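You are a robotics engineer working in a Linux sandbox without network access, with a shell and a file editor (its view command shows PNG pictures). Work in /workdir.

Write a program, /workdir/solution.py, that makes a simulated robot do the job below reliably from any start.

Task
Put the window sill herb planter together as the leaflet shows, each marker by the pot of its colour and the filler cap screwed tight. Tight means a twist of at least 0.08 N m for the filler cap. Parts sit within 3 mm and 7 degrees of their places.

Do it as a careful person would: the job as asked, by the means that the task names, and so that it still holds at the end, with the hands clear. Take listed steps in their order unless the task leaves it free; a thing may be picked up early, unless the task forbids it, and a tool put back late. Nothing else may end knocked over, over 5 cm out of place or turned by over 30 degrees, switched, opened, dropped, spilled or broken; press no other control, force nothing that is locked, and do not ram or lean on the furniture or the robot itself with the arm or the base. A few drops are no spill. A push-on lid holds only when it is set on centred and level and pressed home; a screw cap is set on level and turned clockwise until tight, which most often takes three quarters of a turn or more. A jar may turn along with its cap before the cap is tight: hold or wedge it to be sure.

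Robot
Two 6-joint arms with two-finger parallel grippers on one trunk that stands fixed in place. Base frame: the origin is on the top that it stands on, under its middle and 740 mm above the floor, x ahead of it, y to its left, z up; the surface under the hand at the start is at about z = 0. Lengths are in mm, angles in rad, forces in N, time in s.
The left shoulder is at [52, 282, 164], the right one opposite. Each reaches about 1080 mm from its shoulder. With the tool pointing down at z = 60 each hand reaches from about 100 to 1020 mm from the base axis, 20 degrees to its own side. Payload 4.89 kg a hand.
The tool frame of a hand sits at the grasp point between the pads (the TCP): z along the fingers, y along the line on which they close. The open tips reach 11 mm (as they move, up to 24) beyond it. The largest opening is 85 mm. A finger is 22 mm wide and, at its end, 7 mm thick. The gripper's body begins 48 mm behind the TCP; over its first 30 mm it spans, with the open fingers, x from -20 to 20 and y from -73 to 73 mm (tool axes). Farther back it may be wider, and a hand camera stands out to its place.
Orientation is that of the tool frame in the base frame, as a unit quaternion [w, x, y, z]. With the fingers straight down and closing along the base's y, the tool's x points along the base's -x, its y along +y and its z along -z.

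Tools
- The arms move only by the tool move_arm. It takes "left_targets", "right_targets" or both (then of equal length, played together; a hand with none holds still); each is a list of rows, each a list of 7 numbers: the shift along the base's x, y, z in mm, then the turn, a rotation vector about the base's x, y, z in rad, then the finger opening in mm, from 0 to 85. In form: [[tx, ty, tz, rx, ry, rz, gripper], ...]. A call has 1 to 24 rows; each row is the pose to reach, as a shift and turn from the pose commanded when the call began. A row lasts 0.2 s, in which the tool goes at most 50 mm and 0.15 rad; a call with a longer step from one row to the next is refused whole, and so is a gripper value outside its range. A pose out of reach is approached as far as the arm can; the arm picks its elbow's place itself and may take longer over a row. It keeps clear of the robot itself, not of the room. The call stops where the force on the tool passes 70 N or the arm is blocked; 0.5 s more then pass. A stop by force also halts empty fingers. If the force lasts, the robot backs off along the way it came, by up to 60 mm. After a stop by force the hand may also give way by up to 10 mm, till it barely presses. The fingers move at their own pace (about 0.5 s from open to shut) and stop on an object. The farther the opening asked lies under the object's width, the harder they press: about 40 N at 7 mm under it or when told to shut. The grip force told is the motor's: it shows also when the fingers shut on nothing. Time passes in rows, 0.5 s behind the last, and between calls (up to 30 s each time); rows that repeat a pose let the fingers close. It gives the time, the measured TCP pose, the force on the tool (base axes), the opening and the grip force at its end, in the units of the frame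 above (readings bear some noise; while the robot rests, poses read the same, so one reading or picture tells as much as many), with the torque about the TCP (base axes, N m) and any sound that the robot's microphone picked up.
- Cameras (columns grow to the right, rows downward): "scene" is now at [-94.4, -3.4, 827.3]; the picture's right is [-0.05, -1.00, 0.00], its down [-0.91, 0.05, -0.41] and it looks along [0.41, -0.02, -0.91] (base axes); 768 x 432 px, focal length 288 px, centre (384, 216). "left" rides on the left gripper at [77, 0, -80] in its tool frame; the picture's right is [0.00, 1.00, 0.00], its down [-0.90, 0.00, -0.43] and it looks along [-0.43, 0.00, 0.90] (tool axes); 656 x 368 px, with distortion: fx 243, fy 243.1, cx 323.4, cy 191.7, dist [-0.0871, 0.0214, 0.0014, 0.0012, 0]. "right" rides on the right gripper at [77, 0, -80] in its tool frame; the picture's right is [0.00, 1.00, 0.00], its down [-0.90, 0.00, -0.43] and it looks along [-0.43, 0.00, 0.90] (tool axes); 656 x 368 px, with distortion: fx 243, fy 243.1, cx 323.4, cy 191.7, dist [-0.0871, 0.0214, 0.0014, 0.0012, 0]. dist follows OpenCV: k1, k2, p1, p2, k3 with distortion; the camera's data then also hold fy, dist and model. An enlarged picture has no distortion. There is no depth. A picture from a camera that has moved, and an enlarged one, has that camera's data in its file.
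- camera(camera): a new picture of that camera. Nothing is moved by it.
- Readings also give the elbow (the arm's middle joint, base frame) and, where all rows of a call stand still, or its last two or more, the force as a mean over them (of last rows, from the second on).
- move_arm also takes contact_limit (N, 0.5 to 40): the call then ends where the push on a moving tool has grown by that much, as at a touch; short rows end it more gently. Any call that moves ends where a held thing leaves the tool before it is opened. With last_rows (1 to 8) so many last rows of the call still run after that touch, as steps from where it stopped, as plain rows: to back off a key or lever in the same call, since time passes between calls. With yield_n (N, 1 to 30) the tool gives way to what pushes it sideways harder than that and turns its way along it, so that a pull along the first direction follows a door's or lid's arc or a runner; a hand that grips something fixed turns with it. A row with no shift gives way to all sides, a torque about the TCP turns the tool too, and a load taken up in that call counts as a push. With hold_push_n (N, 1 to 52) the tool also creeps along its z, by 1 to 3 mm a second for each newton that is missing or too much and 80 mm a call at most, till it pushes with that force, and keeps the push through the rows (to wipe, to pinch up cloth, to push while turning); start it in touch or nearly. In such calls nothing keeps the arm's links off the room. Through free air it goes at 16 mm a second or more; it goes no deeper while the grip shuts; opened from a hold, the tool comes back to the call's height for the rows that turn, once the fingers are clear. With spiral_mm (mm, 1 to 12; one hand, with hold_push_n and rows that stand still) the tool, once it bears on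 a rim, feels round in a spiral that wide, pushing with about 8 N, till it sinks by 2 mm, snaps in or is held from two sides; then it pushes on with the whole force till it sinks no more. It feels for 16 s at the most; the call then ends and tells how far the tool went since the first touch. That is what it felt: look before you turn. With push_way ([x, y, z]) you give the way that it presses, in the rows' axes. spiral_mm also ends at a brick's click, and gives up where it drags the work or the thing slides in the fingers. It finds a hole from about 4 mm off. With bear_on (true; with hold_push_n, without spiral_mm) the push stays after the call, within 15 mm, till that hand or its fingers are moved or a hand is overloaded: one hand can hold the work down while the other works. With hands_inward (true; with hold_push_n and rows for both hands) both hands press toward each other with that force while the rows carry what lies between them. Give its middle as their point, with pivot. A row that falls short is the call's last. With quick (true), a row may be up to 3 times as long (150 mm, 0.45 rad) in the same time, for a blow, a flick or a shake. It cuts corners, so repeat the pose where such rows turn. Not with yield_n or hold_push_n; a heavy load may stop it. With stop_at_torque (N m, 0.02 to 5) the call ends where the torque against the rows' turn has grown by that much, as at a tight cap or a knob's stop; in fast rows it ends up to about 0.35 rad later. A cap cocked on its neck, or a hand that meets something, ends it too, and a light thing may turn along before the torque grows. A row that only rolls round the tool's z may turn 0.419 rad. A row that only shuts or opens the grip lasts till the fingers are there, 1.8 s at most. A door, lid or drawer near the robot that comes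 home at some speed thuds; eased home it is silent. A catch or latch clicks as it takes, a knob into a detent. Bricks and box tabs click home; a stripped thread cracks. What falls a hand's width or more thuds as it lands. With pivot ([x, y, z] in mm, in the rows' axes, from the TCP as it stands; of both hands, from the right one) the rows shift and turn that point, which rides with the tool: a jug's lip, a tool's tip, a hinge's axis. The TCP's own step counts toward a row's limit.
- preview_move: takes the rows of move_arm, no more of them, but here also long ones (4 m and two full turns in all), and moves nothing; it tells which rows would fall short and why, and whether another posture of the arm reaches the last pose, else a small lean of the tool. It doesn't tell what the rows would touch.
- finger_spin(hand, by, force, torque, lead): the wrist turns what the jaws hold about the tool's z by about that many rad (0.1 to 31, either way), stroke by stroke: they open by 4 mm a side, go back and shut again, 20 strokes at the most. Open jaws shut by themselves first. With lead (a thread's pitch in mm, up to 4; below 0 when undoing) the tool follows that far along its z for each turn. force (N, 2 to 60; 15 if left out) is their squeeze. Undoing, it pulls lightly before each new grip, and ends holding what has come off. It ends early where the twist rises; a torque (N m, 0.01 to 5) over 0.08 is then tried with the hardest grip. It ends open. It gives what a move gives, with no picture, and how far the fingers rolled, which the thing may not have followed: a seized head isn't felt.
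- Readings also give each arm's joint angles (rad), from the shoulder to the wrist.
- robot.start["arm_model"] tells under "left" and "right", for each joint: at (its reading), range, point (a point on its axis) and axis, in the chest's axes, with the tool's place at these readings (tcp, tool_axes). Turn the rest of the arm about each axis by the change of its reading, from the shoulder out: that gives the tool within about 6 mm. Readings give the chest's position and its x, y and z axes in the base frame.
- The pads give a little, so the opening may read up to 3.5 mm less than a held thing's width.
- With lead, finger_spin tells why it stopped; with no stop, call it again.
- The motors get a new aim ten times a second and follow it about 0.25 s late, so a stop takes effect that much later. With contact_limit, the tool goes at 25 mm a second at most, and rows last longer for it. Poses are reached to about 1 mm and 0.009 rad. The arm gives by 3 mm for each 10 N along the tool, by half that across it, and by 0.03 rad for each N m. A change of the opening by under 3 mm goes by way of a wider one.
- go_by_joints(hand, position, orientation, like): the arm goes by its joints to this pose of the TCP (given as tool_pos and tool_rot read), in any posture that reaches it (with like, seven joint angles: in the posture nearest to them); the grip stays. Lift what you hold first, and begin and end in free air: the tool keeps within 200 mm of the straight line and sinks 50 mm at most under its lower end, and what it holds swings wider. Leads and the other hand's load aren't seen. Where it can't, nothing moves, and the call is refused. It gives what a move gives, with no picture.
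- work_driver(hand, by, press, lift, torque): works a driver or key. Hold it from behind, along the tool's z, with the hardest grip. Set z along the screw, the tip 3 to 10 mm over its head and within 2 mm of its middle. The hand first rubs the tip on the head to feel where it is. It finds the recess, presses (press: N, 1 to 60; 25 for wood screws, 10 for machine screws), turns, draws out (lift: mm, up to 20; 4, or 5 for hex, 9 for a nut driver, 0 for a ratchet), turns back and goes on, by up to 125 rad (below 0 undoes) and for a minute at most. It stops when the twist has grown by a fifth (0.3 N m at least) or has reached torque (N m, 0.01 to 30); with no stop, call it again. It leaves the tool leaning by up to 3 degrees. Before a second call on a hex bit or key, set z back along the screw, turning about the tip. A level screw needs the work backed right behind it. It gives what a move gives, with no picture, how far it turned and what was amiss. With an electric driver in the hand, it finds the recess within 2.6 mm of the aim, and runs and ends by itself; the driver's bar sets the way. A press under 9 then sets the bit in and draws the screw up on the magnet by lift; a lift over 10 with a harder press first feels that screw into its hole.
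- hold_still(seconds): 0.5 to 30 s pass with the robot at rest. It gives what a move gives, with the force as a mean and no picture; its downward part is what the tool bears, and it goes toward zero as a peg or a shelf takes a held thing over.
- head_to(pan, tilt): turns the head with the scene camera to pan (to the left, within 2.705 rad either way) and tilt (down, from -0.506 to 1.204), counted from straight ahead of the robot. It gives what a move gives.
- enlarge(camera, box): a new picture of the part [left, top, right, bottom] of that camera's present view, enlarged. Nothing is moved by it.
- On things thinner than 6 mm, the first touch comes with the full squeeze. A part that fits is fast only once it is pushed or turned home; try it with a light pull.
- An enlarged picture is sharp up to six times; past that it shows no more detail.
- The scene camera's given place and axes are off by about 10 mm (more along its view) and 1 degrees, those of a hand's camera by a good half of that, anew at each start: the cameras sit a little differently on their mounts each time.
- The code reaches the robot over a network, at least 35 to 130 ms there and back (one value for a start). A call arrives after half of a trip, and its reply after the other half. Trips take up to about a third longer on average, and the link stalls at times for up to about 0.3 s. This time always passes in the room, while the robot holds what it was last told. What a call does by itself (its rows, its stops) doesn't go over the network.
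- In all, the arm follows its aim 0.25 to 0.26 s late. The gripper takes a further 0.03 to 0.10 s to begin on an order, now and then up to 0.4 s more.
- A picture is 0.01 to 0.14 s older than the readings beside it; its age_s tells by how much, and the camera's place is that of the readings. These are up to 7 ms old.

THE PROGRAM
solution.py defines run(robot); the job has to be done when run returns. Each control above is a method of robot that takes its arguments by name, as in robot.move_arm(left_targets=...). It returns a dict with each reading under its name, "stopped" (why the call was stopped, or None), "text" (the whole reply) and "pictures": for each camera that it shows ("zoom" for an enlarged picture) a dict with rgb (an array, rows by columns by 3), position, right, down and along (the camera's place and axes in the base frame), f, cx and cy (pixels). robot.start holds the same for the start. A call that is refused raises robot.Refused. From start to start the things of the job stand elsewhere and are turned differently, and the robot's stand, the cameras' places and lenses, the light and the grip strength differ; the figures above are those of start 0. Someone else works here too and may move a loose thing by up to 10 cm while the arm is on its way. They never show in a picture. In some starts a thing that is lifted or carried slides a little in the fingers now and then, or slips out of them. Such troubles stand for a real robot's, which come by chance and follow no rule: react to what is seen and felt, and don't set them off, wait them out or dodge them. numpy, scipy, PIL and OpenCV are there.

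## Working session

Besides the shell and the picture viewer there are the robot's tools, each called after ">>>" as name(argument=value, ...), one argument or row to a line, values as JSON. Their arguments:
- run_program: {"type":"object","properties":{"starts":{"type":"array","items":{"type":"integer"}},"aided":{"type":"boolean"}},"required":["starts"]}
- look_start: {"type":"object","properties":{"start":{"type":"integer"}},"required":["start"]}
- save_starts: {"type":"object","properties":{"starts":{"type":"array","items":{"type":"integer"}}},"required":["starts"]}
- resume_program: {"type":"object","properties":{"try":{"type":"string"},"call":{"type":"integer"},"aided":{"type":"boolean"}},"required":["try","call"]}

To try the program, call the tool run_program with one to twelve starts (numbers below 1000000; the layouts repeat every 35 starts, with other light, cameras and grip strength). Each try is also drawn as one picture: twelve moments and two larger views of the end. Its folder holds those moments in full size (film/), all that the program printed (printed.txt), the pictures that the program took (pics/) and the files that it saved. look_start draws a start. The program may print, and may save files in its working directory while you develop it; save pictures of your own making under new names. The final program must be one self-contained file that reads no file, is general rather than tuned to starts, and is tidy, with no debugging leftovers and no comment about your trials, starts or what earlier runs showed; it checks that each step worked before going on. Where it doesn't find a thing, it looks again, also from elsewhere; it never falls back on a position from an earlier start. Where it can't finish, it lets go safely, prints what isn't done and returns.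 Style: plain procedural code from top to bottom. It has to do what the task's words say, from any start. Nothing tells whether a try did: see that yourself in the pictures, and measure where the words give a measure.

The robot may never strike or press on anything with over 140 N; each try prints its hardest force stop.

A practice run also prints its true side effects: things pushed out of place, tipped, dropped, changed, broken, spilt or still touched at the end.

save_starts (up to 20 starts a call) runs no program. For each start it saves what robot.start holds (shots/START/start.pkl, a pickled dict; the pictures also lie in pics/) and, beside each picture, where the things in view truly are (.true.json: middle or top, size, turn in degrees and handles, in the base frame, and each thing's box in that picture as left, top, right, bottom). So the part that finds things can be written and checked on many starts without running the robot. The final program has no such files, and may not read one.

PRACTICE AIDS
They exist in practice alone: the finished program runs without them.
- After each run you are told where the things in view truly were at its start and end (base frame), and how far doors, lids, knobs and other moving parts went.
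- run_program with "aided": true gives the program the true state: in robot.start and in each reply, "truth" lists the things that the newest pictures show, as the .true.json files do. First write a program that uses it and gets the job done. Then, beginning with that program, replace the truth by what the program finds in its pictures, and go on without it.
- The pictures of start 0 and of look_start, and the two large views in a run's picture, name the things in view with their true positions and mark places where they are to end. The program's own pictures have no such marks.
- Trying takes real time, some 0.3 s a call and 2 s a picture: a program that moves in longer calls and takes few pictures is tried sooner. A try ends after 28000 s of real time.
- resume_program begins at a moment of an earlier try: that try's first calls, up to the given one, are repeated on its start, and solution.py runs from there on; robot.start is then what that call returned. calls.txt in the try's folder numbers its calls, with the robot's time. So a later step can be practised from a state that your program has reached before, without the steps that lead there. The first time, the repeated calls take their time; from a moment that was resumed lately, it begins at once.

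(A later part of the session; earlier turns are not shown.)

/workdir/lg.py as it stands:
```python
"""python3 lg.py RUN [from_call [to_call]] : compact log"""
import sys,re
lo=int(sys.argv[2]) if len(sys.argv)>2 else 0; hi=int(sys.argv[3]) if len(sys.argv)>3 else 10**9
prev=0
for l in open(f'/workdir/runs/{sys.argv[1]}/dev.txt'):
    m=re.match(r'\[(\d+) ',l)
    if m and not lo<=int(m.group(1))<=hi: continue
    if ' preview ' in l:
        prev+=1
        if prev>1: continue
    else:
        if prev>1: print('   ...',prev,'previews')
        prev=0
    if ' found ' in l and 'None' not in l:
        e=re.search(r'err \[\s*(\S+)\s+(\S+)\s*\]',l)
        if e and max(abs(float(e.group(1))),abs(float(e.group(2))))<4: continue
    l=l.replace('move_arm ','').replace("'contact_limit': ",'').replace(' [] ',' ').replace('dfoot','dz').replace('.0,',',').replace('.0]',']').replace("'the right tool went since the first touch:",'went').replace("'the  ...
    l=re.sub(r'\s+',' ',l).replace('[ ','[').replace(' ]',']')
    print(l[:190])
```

>>> run_program(
  starts=[10,11,12,13,14,15,16,18],
  aided=true,
)

```text
start 10: the program ran to its end; ended at 624 s after 457 calls; force stops 0; side effects: none; picture: runs/018_start10/film.png
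truly, at the start (base frame, mm): planter trough middle [385.0, -34.0, 33.0], turned 93.0 degrees; planter lid middle [224.0, -69.0, 13.0], turned 94.0 degrees; wick cup middle [488.0, 235.0, 30.0], turned 172.0 degrees; basil pot middle [577.0, 285.0, 51.0], turned 19.0 degrees; basil marker middle [394.0, -320.0, 30.0], turned -79.0 degrees; wick cup middle [336.0, 349.0, 30.0], turned 52.0 degrees; sage pot middle [259.0, 194.0, 51.0], turned 101.0 degrees; sage marker middle [404.0, -374.0, 30.0], turned -79.0 degrees; wick cup middle [92.0, 207.0, 30.0], turned 62.0 degrees; chives pot middle [355.0, 186.0, 54.0], turned 18.0 degrees; chives marker middle [383.0, -266.0, 30.0], turned -79.0 degrees; gauge tube middle [446.0, -274.0, 49.0], turned -79.0 degrees; float stick middle [459.0, -343.0, 56.0], turned -79.0 degrees; filler cap middle [236.0, -323.0, 8.0], turned -115.0 degrees; leaflet middle [622.0, -32.0, 133.0], turned -92.0 degrees; parts holder middle [423.0, -314.0, 14.0], turned -79.0 degrees
truly, at the end (base frame, mm): planter trough middle [381.0, -38.0, 33.0], turned 94.0 degrees; planter lid middle [380.0, -37.0, 72.0], turned -86.0 degrees; wick cup middle [394.0, -83.0, 57.0], turned 145.0 degrees; basil pot middle [383.0, 68.0, 87.0], turned 26.0 degrees; basil marker middle [339.0, 66.0, 74.0], turned -86.0 degrees; wick cup middle [383.0, 69.0, 57.0], turned 153.0 degrees; sage pot middle [388.0, -6.0, 87.0], turned 82.0 degrees; sage marker middle [344.0, -10.0, 74.0], turned -86.0 degrees; wick cup middle [388.0, -6.0, 57.0], turned -55.0 degrees; chives pot middle [394.0, -84.0, 90.0], turned -7.0 degrees; chives marker middle [350.0, -86.0, 74.0], turned -85.0 degrees; gauge tube middle [414.0, -148.0, 60.0], turned -36.0 degrees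; float stick middle [414.0, -147.0, 72.0], turned -60.0 degrees; filler cap middle [371.0, -151.0, 80.0], turned -139.0 degrees; door panel middle [296.0, 497.0, 74.0], turned -90.0 degrees; panel holder middle [261.0, 497.0, 14.0], turned -90.0 degrees
cup: the cup is no longer where it was seen
The planter is put together.

start 11: the program ran to its end; ended at 516 s after 416 calls; force stops 0; side effects: none; picture: runs/018_start11/film.png
truly, at the start (base frame, mm): planter trough middle [386.0, -66.0, 33.0], turned -98.0 degrees; planter lid middle [217.0, 27.0, 13.0], turned 97.0 degrees; wick cup middle [457.0, 165.0, 30.0], turned -132.0 degrees; basil pot middle [494.0, 261.0, 51.0], turned -10.0 degrees; basil marker middle [358.0, -353.0, 30.0], turned -81.0 degrees; wick cup middle [492.0, 347.0, 30.0], turned 5.0 degrees; sage pot middle [339.0, 151.0, 51.0], turned 68.0 degrees; sage marker middle [367.0, -407.0, 30.0], turned -81.0 degrees; wick cup middle [153.0, 239.0, 30.0], turned -175.0 degrees; chives pot middle [302.0, 266.0, 54.0], turned -17.0 degrees; chives marker middle [349.0, -298.0, 30.0], turned -81.0 degrees; gauge tube middle [412.0, -309.0, 49.0], turned -81.0 degrees; float stick middle [423.0, -378.0, 56.0], turned -81.0 degrees; filler cap middle [175.0, -303.0, 8.0], turned 15.0 degrees; leaflet middle [615.0, -41.0, 133.0], turned -91.0 degrees; door panel middle [296.0, 447.0, 74.0], turned -90.0 degrees
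truly, at the end (base frame, mm): planter trough middle [386.0, -66.0, 33.0], turned -99.0 degrees; planter lid middle [385.0, -65.0, 72.0], turned -99.0 degrees; wick cup middle [389.0, -112.0, 57.0], turned -155.0 degrees; basil pot middle [411.0, 38.0, 87.0], turned -20.0 degrees; basil marker middle [367.0, 44.0, 74.0], turned -99.0 degrees; wick cup middle [400.0, -37.0, 57.0], turned -97.0 degrees; sage pot middle [399.0, -37.0, 87.0], turned 47.0 degrees; sage marker middle [356.0, -31.0, 74.0], turned -99.0 degrees; wick cup middle [411.0, 39.0, 57.0], turned 25.0 degrees; chives pot middle [388.0, -112.0, 90.0], turned -71.0 degrees; chives marker middle [344.0, -106.0, 74.0], turned -98.0 degrees; gauge tube middle [394.0, -180.0, 60.0], turned -45.0 degrees; float stick middle [394.0, -180.0, 72.0], turned -75.0 degrees; filler cap middle [351.0, -175.0, 80.0], turned -35.0 degrees; door panel middle [296.0, 447.0, 74.0], turned -90.0 degrees; panel holder middle [261.0, 447.0, 14.0], turned -90.0 degrees
The planter is put together.

start 12: the program ran to its end; ended at 581 s after 443 calls; force stops 0; side effects: none; picture: runs/018_start12/film.png
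truly, at the start (base frame, mm): planter trough middle [384.0, 15.0, 33.0], turned -88.0 degrees; planter lid middle [197.0, -2.0, 13.0], turned 115.0 degrees; basil pot middle [372.0, 385.0, 51.0], turned -34.0 degrees; basil marker middle [423.0, -288.0, 30.0], turned -84.0 degrees; wick cup middle [476.0, 461.0, 30.0], turned -116.0 degrees; sage pot middle [336.0, 256.0, 51.0], turned -147.0 degrees; sage marker middle [429.0, -343.0, 30.0], turned -84.0 degrees; wick cup middle [283.0, 411.0, 30.0], turned 148.0 degrees; chives pot middle [417.0, 258.0, 54.0], turned 48.0 degrees; chives marker middle [418.0, -233.0, 30.0], turned -84.0 degrees; gauge tube middle [480.0, -247.0, 49.0], turned -84.0 degrees; float stick middle [487.0, -317.0, 56.0], turned -84.0 degrees; filler cap middle [347.0, -217.0, 8.0], turned 30.0 degrees; leaflet middle [625.0, 81.0, 133.0], turned -88.0 degrees; door panel middle [296.0, 547.0, 74.0], turned -90.0 degrees; panel holder middle [261.0, 547.0, 14.0], turned -90.0 degrees
truly, at the end (base frame, mm): planter trough middle [384.0, 15.0, 33.0], turned -88.0 degrees; planter lid middle [385.0, 14.0, 72.0], turned -88.0 degrees; wick cup middle [393.0, 45.0, 57.0], turned -65.0 degrees; basil pot middle [392.0, 119.0, 87.0], turned -48.0 degrees; basil marker middle [348.0, 119.0, 74.0], turned -88.0 degrees; wick cup middle [396.0, -32.0, 57.0], turned -172.0 degrees; sage pot middle [393.0, 44.0, 87.0], turned 171.0 degrees; sage marker middle [350.0, 43.0, 74.0], turned -88.0 degrees; wick cup middle [392.0, 120.0, 57.0], turned -118.0 degrees; chives pot middle [396.0, -32.0, 90.0], turned 4.0 degrees; chives marker middle [353.0, -33.0, 74.0], turned -88.0 degrees; gauge tube middle [415.0, -98.0, 60.0], turned -52.0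 degrees; float stick middle [414.0, -98.0, 72.0], turned -82.0 degrees; filler cap middle [371.0, -99.0, 80.0], turned 41.0 degrees; door panel middle [296.0, 547.0, 74.0], turned -90.0 degrees; name plate middle [221.0, 547.0, 33.0], turned -90.0 degrees
basil marker: the fingers met something on their way to the basil marker
The planter is put together.

start 13: the program ran to its end; ended at 515 s after 425 calls; force stops 0; side effects: none; picture: runs/018_start13/film.png
truly, at the start (base frame, mm): planter trough middle [328.0, 1.0, 33.0], turned -89.0 degrees; planter lid middle [181.0, 20.0, 13.0], turned 87.0 degrees; wick cup middle [260.0, 221.0, 30.0], turned -177.0 degrees; basil pot middle [356.0, 351.0, 51.0], turned -145.0 degrees; basil marker middle [368.0, -268.0, 30.0], turned -119.0 degrees; wick cup middle [552.0, 362.0, 30.0], turned -166.0 degrees; sage pot middle [391.0, 227.0, 51.0], turned 113.0 degrees; sage marker middle [341.0, -317.0, 30.0], turned -119.0 degrees; wick cup middle [272.0, 373.0, 30.0], turned 87.0 degrees; chives pot middle [553.0, 280.0, 54.0], turned -26.0 degrees; chives marker middle [394.0, -220.0, 30.0], turned -119.0 degrees; gauge tube middle [437.0, -266.0, 49.0], turned -119.0 degrees; float stick middle [404.0, -328.0, 56.0], turned -119.0 degrees; filler cap middle [259.0, -279.0, 8.0], turned 50.0 degrees; leaflet middle [610.0, -24.0, 133.0], turned -87.0 degrees; door panel middle [296.0, 497.0, 74.0], turned -90.0 degrees
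truly, at the end (base frame, mm): planter trough middle [329.0, 1.0, 33.0], turned -89.0 degrees; planter lid middle [329.0, 1.0, 72.0], turned -89.0 degrees; wick cup middle [338.0, 31.0, 57.0], turned 151.0 degrees; basil pot middle [337.0, 107.0, 87.0], turned -160.0 degrees; basil marker middle [294.0, 106.0, 74.0], turned -89.0 degrees; wick cup middle [341.0, -46.0, 57.0], turned 120.0 degrees; sage pot middle [338.0, 31.0, 87.0], turned 82.0 degrees; sage marker middle [295.0, 30.0, 74.0], turned -89.0 degrees; wick cup middle [337.0, 106.0, 57.0], turned -168.0 degrees; chives pot middle [341.0, -46.0, 90.0], turned -70.0 degrees; chives marker middle [297.0, -46.0, 74.0], turned -89.0 degrees; gauge tube middle [357.0, -111.0, 60.0], turned -133.0 degrees; float stick middle [357.0, -112.0, 72.0], turned -118.0 degrees; filler cap middle [314.0, -113.0, 80.0], turned 51.0 degrees; door panel middle [296.0, 497.0, 74.0], turned -90.0 degrees; name plate middle [221.0, 497.0, 33.0], turned -90.0 degrees
The planter is put together.

start 14: the program ran to its end; ended at 640 s after 477 calls; force stops 0; side effects: none; picture: runs/018_start14/film.png
truly, at the start (base frame, mm): planter trough middle [437.0, -39.0, 33.0], turned -96.0 degrees; planter lid middle [260.0, 1.0, 13.0], turned 90.0 degrees; wick cup middle [142.0, 203.0, 30.0], turned -17.0 degrees; basil pot middle [524.0, 350.0, 51.0], turned 70.0 degrees; basil marker middle [300.0, -340.0, 30.0], turned -97.0 degrees; wick cup middle [375.0, 236.0, 30.0], turned 8.0 degrees; sage pot middle [472.0, 247.0, 51.0], turned -60.0 degrees; sage marker middle [294.0, -394.0, 30.0], turned -97.0 degrees; wick cup middle [224.0, 315.0, 30.0], turned -94.0 degrees; chives pot middle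 [431.0, 343.0, 54.0], turned -167.0 degrees; chives marker middle [306.0, -285.0, 30.0], turned -97.0 degrees; gauge tube middle [364.0, -312.0, 49.0], turned -97.0 degrees; float stick middle [356.0, -381.0, 56.0], turned -97.0 degrees; filler cap middle [194.0, -200.0, 8.0], turned -121.0 degrees; leaflet middle [631.0, -24.0, 133.0], turned -90.0 degrees; door panel middle [296.0, 497.0, 74.0], turned -90.0 degrees
truly, at the end (base frame, mm): planter trough middle [437.0, -40.0, 33.0], turned -96.0 degrees; planter lid middle [436.0, -39.0, 72.0], turned -96.0 degrees; wick cup middle [441.0, -85.0, 57.0], turned -126.0 degrees; basil pot middle [457.0, 66.0, 87.0], turned 21.0 degrees; basil marker middle [414.0, 70.0, 74.0], turned -96.0 degrees; wick cup middle [457.0, 66.0, 57.0], turned -29.0 degrees; sage pot middle [450.0, -10.0, 87.0], turned -109.0 degrees; sage marker middle [406.0, -5.0, 74.0], turned -96.0 degrees; wick cup middle [450.0, -10.0, 57.0], turned 55.0 degrees; chives pot middle [441.0, -86.0, 90.0], turned 127.0 degrees; chives marker middle [398.0, -81.0, 74.0], turned -95.0 degrees; gauge tube middle [451.0, -154.0, 60.0], turned -133.0 degrees; float stick middle [451.0, -154.0, 72.0], turned -87.0 degrees; filler cap middle [407.0, -150.0, 80.0], turned -161.0 degrees; door panel middle [296.0, 497.0, 74.0], turned -90.0 degrees; name plate middle [221.0, 497.0, 33.0], turned -90.0 degrees
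lid: the lid was not seen well enough
cap: the cap is no longer where it was seen
The planter is put together.

start 15: the program ran to its end; ended at 390 s after 830 calls; force stops 0; side effects: none; picture: runs/018_start15/film.png
truly, at the start (base frame, mm): planter trough middle [401.0, -26.0, 33.0], turned -78.0 degrees; planter lid middle [222.0, -37.0, 13.0], turned 80.0 degrees; wick cup middle [222.0, 238.0, 30.0], turned 172.0 degrees; basil pot middle [448.0, 436.0, 51.0], turned 34.0 degrees; basil marker middle [353.0, -301.0, 30.0], turned -116.0 degrees; wick cup middle [163.0, 352.0, 30.0], turned 76.0 degrees; sage pot middle [330.0, 210.0, 51.0], turned -46.0 degrees; sage marker middle [329.0, -350.0, 30.0], turned -116.0 degrees; wick cup middle [444.0, 282.0, 30.0], turned -100.0 degrees; chives pot middle [528.0, 242.0, 54.0], turned 157.0 degrees; chives marker middle [377.0, -251.0, 30.0], turned -116.0 degrees; gauge tube middle [422.0, -296.0, 49.0], turned -116.0 degrees; float stick middle [391.0, -359.0, 56.0], turned -116.0 degrees; parts holder middle [380.0, -314.0, 14.0], turned -116.0 degrees; leaflet middle [616.0, -35.0, 133.0], turned -91.0 degrees; door panel middle [296.0, 497.0, 74.0], turned -90.0 degrees
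truly, at the end (base frame, mm): planter trough middle [402.0, -26.0, 33.0], turned -78.0 degrees; planter lid middle [401.0, -26.0, 72.0], turned -78.0 degrees; wick cup middle [405.0, 6.0, 57.0], turned 76.0 degrees; basil pot middle [448.0, 436.0, 51.0], turned 34.0 degrees; basil marker middle [353.0, -301.0, 30.0], turned -116.0 degrees; sage pot middle [330.0, 210.0, 51.0], turned -46.0 degrees; sage marker middle [329.0, -350.0, 30.0], turned -117.0 degrees; wick cup middle [420.0, -70.0, 57.0], turned -121.0 degrees; chives pot middle [528.0, 242.0, 54.0], turned 157.0 degrees; chives marker middle [378.0, -251.0, 30.0], turned -116.0 degrees; gauge tube middle [449.0, -131.0, 60.0], turned -120.0 degrees; float stick middle [449.0, -132.0, 72.0], turned -90.0 degrees; filler cap middle [407.0, -141.0, 80.0], turned -72.0 degrees; door panel middle [296.0, 497.0, 74.0], turned -90.0 degrees; name plate middle [221.0, 497.0, 33.0], turned -90.0 degrees; panel holder middle [261.0, 497.0, 14.0], turned -90.0 degrees
cup: no hand reaches the cup
cup: no hand reaches the cup
cup: no hand reaches the cup
cup: no hand reaches the cup
cup: no hand reaches the cup
Not done: cup, basil pot, sage pot, chives pot, basil marker, sage marker, chives marker

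start 16: the program ran to its end; ended at 262 s after 165 calls; force stops 0; side effects: none; picture: runs/018_start16/film.png
truly, at the start (base frame, mm): planter trough middle [249.0, -97.0, 33.0], turned 1.0 degrees; planter lid middle [142.0, 198.0, 13.0], turned 101.0 degrees; wick cup middle [530.0, 265.0, 30.0], turned 158.0 degrees; basil pot middle [390.0, 425.0, 51.0], turned 23.0 degrees; basil marker middle [354.0, -283.0, 30.0], turned -80.0 degrees; wick cup middle [370.0, 308.0, 30.0], turned 20.0 degrees; sage pot middle [460.0, 110.0, 51.0], turned -58.0 degrees; sage marker middle [363.0, -337.0, 30.0], turned -80.0 degrees; wick cup middle [333.0, 84.0, 30.0], turned -40.0 degrees; chives pot middle [361.0, 184.0, 54.0], turned -47.0 degrees; chives marker middle [345.0, -228.0, 30.0], turned -80.0 degrees; gauge tube middle [407.0, -238.0, 49.0], turned -80.0 degrees; float stick middle [419.0, -307.0, 56.0], turned -80.0 degrees; filler cap middle [228.0, -212.0, 8.0], turned 113.0 degrees; leaflet middle [628.0, -21.0, 133.0], turned -91.0 degrees; door panel middle [296.0, 497.0, 74.0], turned -90.0 degrees
truly, at the end (base frame, mm): planter trough middle [249.0, -97.0, 33.0], turned 1.0 degrees; planter lid middle [351.0, 194.0, 21.0], turned 170.0 degrees; wick cup middle [596.0, 292.0, 23.0], turned 125.0 degrees; basil pot middle [390.0, 425.0, 51.0], turned 23.0 degrees; basil marker middle [354.0, -283.0, 30.0], turned -80.0 degrees; wick cup middle [370.0, 308.0, 30.0], turned 20.0 degrees; sage pot middle [460.0, 109.0, 51.0], turned -58.0 degrees; sage marker middle [363.0, -337.0, 30.0], turned -80.0 degrees; wick cup middle [333.0, 84.0, 30.0], turned -40.0 degrees; chives pot middle [470.0, 236.0, 23.0], turned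 -74.0 degrees; chives marker middle [345.0, -228.0, 30.0], turned -80.0 degrees; gauge tube middle [407.0, -238.0, 49.0], turned -80.0 degrees; float stick middle [419.0, -307.0, 56.0], turned -80.0 degrees; filler cap middle [228.0, -212.0, 8.0], turned 113.0 degrees; door panel middle [296.0, 497.0, 74.0], turned -90.0 degrees; name plate middle [221.0, 497.0, 33.0], turned -90.0 degrees
lid: the lid left the fingers
lid: the lid is no longer where it was seen
lid: the lid is no longer where it was seen
lid: the lid is no longer where it was seen
lid: the lid is no longer where it was seen
Not done: lid, cap, cap, tube, stick, cup, cup, cup, basil pot, sage pot, chives pot, basil marker, sage marker, chives marker

start 18: the program ran to its end; ended at 510 s after 392 calls; force stops 0; side effects: none; picture: runs/018_start18/film.png
truly, at the start (base frame, mm): planter trough middle [386.0, -77.0, 33.0], turned -90.0 degrees; planter lid middle [189.0, -238.0, 13.0], turned -85.0 degrees; wick cup middle [206.0, 223.0, 30.0], turned 104.0 degrees; basil pot middle [335.0, 280.0, 51.0], turned -118.0 degrees; basil marker middle [328.0, -382.0, 30.0], turned -87.0 degrees; wick cup middle [224.0, 111.0, 30.0], turned -4.0 degrees; sage pot middle [465.0, 135.0, 51.0], turned -173.0 degrees; wick cup middle [342.0, 136.0, 30.0], turned 81.0 degrees; chives pot middle [424.0, 252.0, 54.0], turned 124.0 degrees; chives marker middle [325.0, -328.0, 30.0], turned -87.0 degrees; gauge tube middle [386.0, -344.0, 49.0], turned -87.0 degrees; float stick middle [390.0, -414.0, 56.0], turned -87.0 degrees; filler cap middle [291.0, -196.0, 8.0], turned 113.0 degrees; leaflet middle [562.0, -129.0, 133.0], turned -92.0 degrees; door panel middle [296.0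, 447.0, 74.0], turned -90.0 degrees; parts holder middle [358.0, -381.0, 14.0], turned -87.0 degrees
truly, at the end (base frame, mm): planter trough middle [385.0, -78.0, 33.0], turned -90.0 degrees; planter lid middle [385.0, -77.0, 72.0], turned -90.0 degrees; wick cup middle [395.0, 29.0, 57.0], turned 1.0 degrees; basil pot middle [395.0, 29.0, 87.0], turned -121.0 degrees; basil marker middle [351.0, 29.0, 74.0], turned -90.0 degrees; wick cup middle [396.0, -47.0, 57.0], turned -32.0 degrees; sage pot middle [395.0, -47.0, 87.0], turned 148.0 degrees; sage marker middle [351.0, -47.0, 74.0], turned -90.0 degrees; wick cup middle [395.0, -123.0, 57.0], turned -22.0 degrees; chives pot middle [395.0, -123.0, 90.0], turned 64.0 degrees; chives marker middle [352.0, -123.0, 74.0], turned -90.0 degrees; gauge tube middle [411.0, -191.0, 60.0], turned -36.0 degrees; float stick middle [411.0, -191.0, 72.0], turned -56.0 degrees; filler cap middle [367.0, -190.0, 80.0], turned 106.0 degrees; door panel middle [296.0, 447.0, 74.0], turned -90.0 degrees; parts holder middle [358.0, -380.0, 14.0], turned -87.0 degrees
The planter is put together.
```

```bash
cd /workdir; ls; ls runs; python3 an.py 018; wc -l src/*.py
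```

```text
an.py
base1.py
build.py
cal0.pkl
e1.py
e2.py
e3.py
e4.py
e5.py
e6.py
e7.py
ed.py
lg.py
lib0.py
mont.py
mount0.pkl
off.py
pics
runs
shots
show.py
solution.py
src
start0
t1.py
t10.py
t11.py
t12.py
t13.py
t14.py
t15.py
t16.py
t17.py
t18.py
t19.py
t2.py
t20.py
t21.py
t3.py
t4.py
t5.py
t6.py
t7.py
t8.py
t9.py
v
vis0.py
x1.py
002_start0
003_start0
004_start0
005_start0
006_start0
007_start0
008_start0
009_start0
010_start1
010_start13
010_start15
010_start16
010_start18
010_start3
011_start1
012_start0
013_start0
014_start0
015_start0
016_start0
016_start2
016_start3
016_start4
017_start0
017_start1
017_start3
017_start5
017_start6
017_start7
017_start8
017_start9
018_start10
018_start11
018_start12
018_start13
018_start14
018_start15
018_start16
018_start18
== 018_start10
lid      [15 29s] found lid err [-6.4 3.4] dz -0.0 dyaw 0.4 tilt 0.0/0 true [224, -69, 13] 
tube     [111 225s] r {spiral} [416.4 -147.8 99.3] w 20.5 [went [-0.6, -1.1, -0.6]'] 
stick    [137 271s] r {spiral} [411.7 -144.4 124.9] w 12.6 [went [-3.2, 2.1, -76.4]'
cup      [148 302s] look l cup FAIL [0] moved [0. 0. 0.] err [47.2 -19.3] dz -0.0 tilt 0.0/0 true [288, 368, 30] # 40 
cup      [148 302s] SAY cup: the cup is no longer where it was seen 
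cup      [201 388s] hold cup [0.55, 0.55, 0.31, 0.13, 0.15] w 50.0 moved [-1. 0.8 0.] err [0.6 -1.2] dz -2.2 tilt 1.2/2 true [387, -3, 139] # 55 
basil ma [322 544s] r {spiral} [338.8 66.9 98.3] w 33.8 [went [-6.3, -2.4, -0.3]'] 
chives m [364 610s] hold chives marker [0.95] w 33.9 moved [0.2 -0.8 -4.1] err [0.9 -0.9] dz -0.7 dyaw -0.7 tilt 0.6/0 true [348, -84, 119] # 97 
== 018_start11
lid      [15 28s] found lid err [7.7 -8.3] dz -0.0 dyaw 0.8 tilt 0.0/0 true [217, 27, 13] 
basil ma [284 448s] hold basil marker [0.91] w 33.9 moved [0.5 0.1 -6.7] err [-0.2 0.3] dz -0.5 dyaw 0.1 tilt 0.6/0 true [371, 44, 117] # 77 
== 018_start12
cap      [73 127s] r {spiral} [370. -98. 104.4] w 30.3 [went [0, -1.1, -0.6]'
cup         ... 2 previews
basil ma [291 488s] SAY basil marker: the fingers met something on their way to the basil marker 
chives m [360 567s] r {spiral} [354.3 -32.7 98.] w 34.0 [went [-0.4, -1.6, -17.4]'
== 018_start13
chives m [348 503s] r {spiral} [296.8 -46. 98.2] w 34.0 [went [-1.6, -0.5, -17.2]'
== 018_start14
lid      [15 29s] found lid err [-8.6 -8.1] dz -0.0 dyaw 0.5 tilt 0.0/0 true [260, 1, 13] 
lid      [29 56s] SAY lid: the lid was not seen well enough 
lid      [43 83s] found lid err [9.4 -5.3] dz -0.0 dyaw 0.6 tilt 0.0/0 true [260, 1, 13] 
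cap      [78 147s] look r cap FAIL [0] moved [0. 0. 0.] err [-75.7 -18.4] dz -0.0 tilt 0.0/0 true [269, -182, 8] # 27 
cap      [78 147s] SAY cap: the cap is no longer where it was seen 
cup      [191 378s] hold cup [0.57, 0.56, 0.5, 0.19, 0.07] w 50.3 moved [0. 1.2 -1.] err [2.6 -2.1] dz -4.2 tilt 0.2/3 true [441, -85, 138] # 58 
basil ma [337 576s] r {spiral} [414. 70.1 97.4] w 34.1 [went [-0.7, -0.6, -17.2]'
== 018_start15
cap         ... 2 previews
cap      [58 104s] hold cap [0.79] w 31.5 moved [-0.5 -0.4 3.6] err [-0.5 -0.3] dz 3.1 tilt 2.8/0 true [408, -141, 124] # 19 
cup         ... 120 previews
cup      [185 332s] SAY cup: no hand reaches the cup 
cup         ... 120 previews
cup      [185 332s] SAY cup: no hand reaches the cup 
cup         ... 120 previews
cup      [185 332s] SAY cup: no hand reaches the cup 
cup         ... 120 previews
cup      [185 332s] SAY cup: no hand reaches the cup 
cup         ... 120 previews
cup      [185 332s] SAY cup: no hand reaches the cup 
cup      [185 332s] SAY Not done: cup, basil pot, sage pot, chives pot, basil marker, sage marker, chives marker 
== 018_start16
lid      [15 28s] found lid err [3.3 4.8] dz -0.0 dyaw 0.7 tilt 0.0/0 true [142, 198, 13] 
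lid      [35 76s] look l lid OK [0.56] moved [0. -0.2 0.] err [0.7 -0.] dz -0.0 dyaw 0.7 tilt 0.0/0 true [142, 198, 13] # 13 
lid      [39 81s] l {} [161.1 50.6 325.6] w 0.0 ['heard: thud'
lid      [39 86s] SAY lid: the lid left the fingers 
lid      [54 115s] found lid err [0.4 16.7] dz 11.0 dyaw 3.1 tilt 0.0/158 true [351, 194, 21] 
lid      [54 115s] found chives pot None 
lid      [54 115s] found cup None 
lid      [56 127s] look l lid FAIL [0.12] moved [0.7 -1.9 -0.] err [1.2 14.9] dz 11.0 dyaw 2.2 tilt 0.0/158 true [351, 194, 21] # 20 
lid      [56 127s] SAY lid: the lid is no longer where it was seen 
lid      [71 156s] found lid err [58.9 -11.] dz 11.0 dyaw -179.9 tilt 0.0/158 true [351, 194, 21] 
lid      [71 156s] found chives pot None 
lid      [71 156s] found cup None 
lid      [74 175s] look l lid FAIL [0.34] moved [0.5 -1. 0.] err [59.4 -12.] dz 11.0 dyaw 179.4 tilt 0.0/158 true [351, 194, 21] # 27 
lid      [74 175s] SAY lid: the lid is no longer where it was seen 
lid      [89 204s] found lid err [4.2 16.4] dz 11.0 dyaw 4.5 tilt 0.0/158 true [351, 194, 21] 
lid      [89 204s] found chives pot None 
lid      [89 204s] found cup None 
lid      [91 216s] look l lid FAIL [0.1] moved [-0.5 -0. -0.] err [3.7 16.4] dz 11.0 dyaw 3.2 tilt 0.0/158 true [351, 194, 21] # 34 
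lid      [91 216s] SAY lid: the lid is no longer where it was seen 
lid      [106 245s] found lid err [5.6 15.4] dz 11.0 dyaw 4.2 tilt 0.0/158 true [351, 194, 21] 
lid      [106 245s] found chives pot None 
lid      [106 245s] found cup None 
lid      [108 258s] look l lid FAIL [0.14] moved [-1.8 -0.5 -0.] err [3.8 14.9] dz 11.0 dyaw 2.1 tilt 0.0/158 true [351, 194, 21] # 41 
lid      [108 258s] SAY lid: the lid is no longer where it was seen 
lid      [109 262s] SAY Not done: lid, cap, cap, tube, stick, cup, cup, cup, basil pot, sage pot, chives pot, basil marker, sage marker, chives marker 
== 018_start18
lid      [15 29s] found lid err [4.2 -12.1] dz -0.0 dyaw 0.2 tilt 0.0/0 true [189, -238, 13] 
  183 src/a_shapes.py
  346 src/b_vision.py
  262 src/c_motion.py
  422 src/d_job.py
   77 src/dev.py
 1290 total
```

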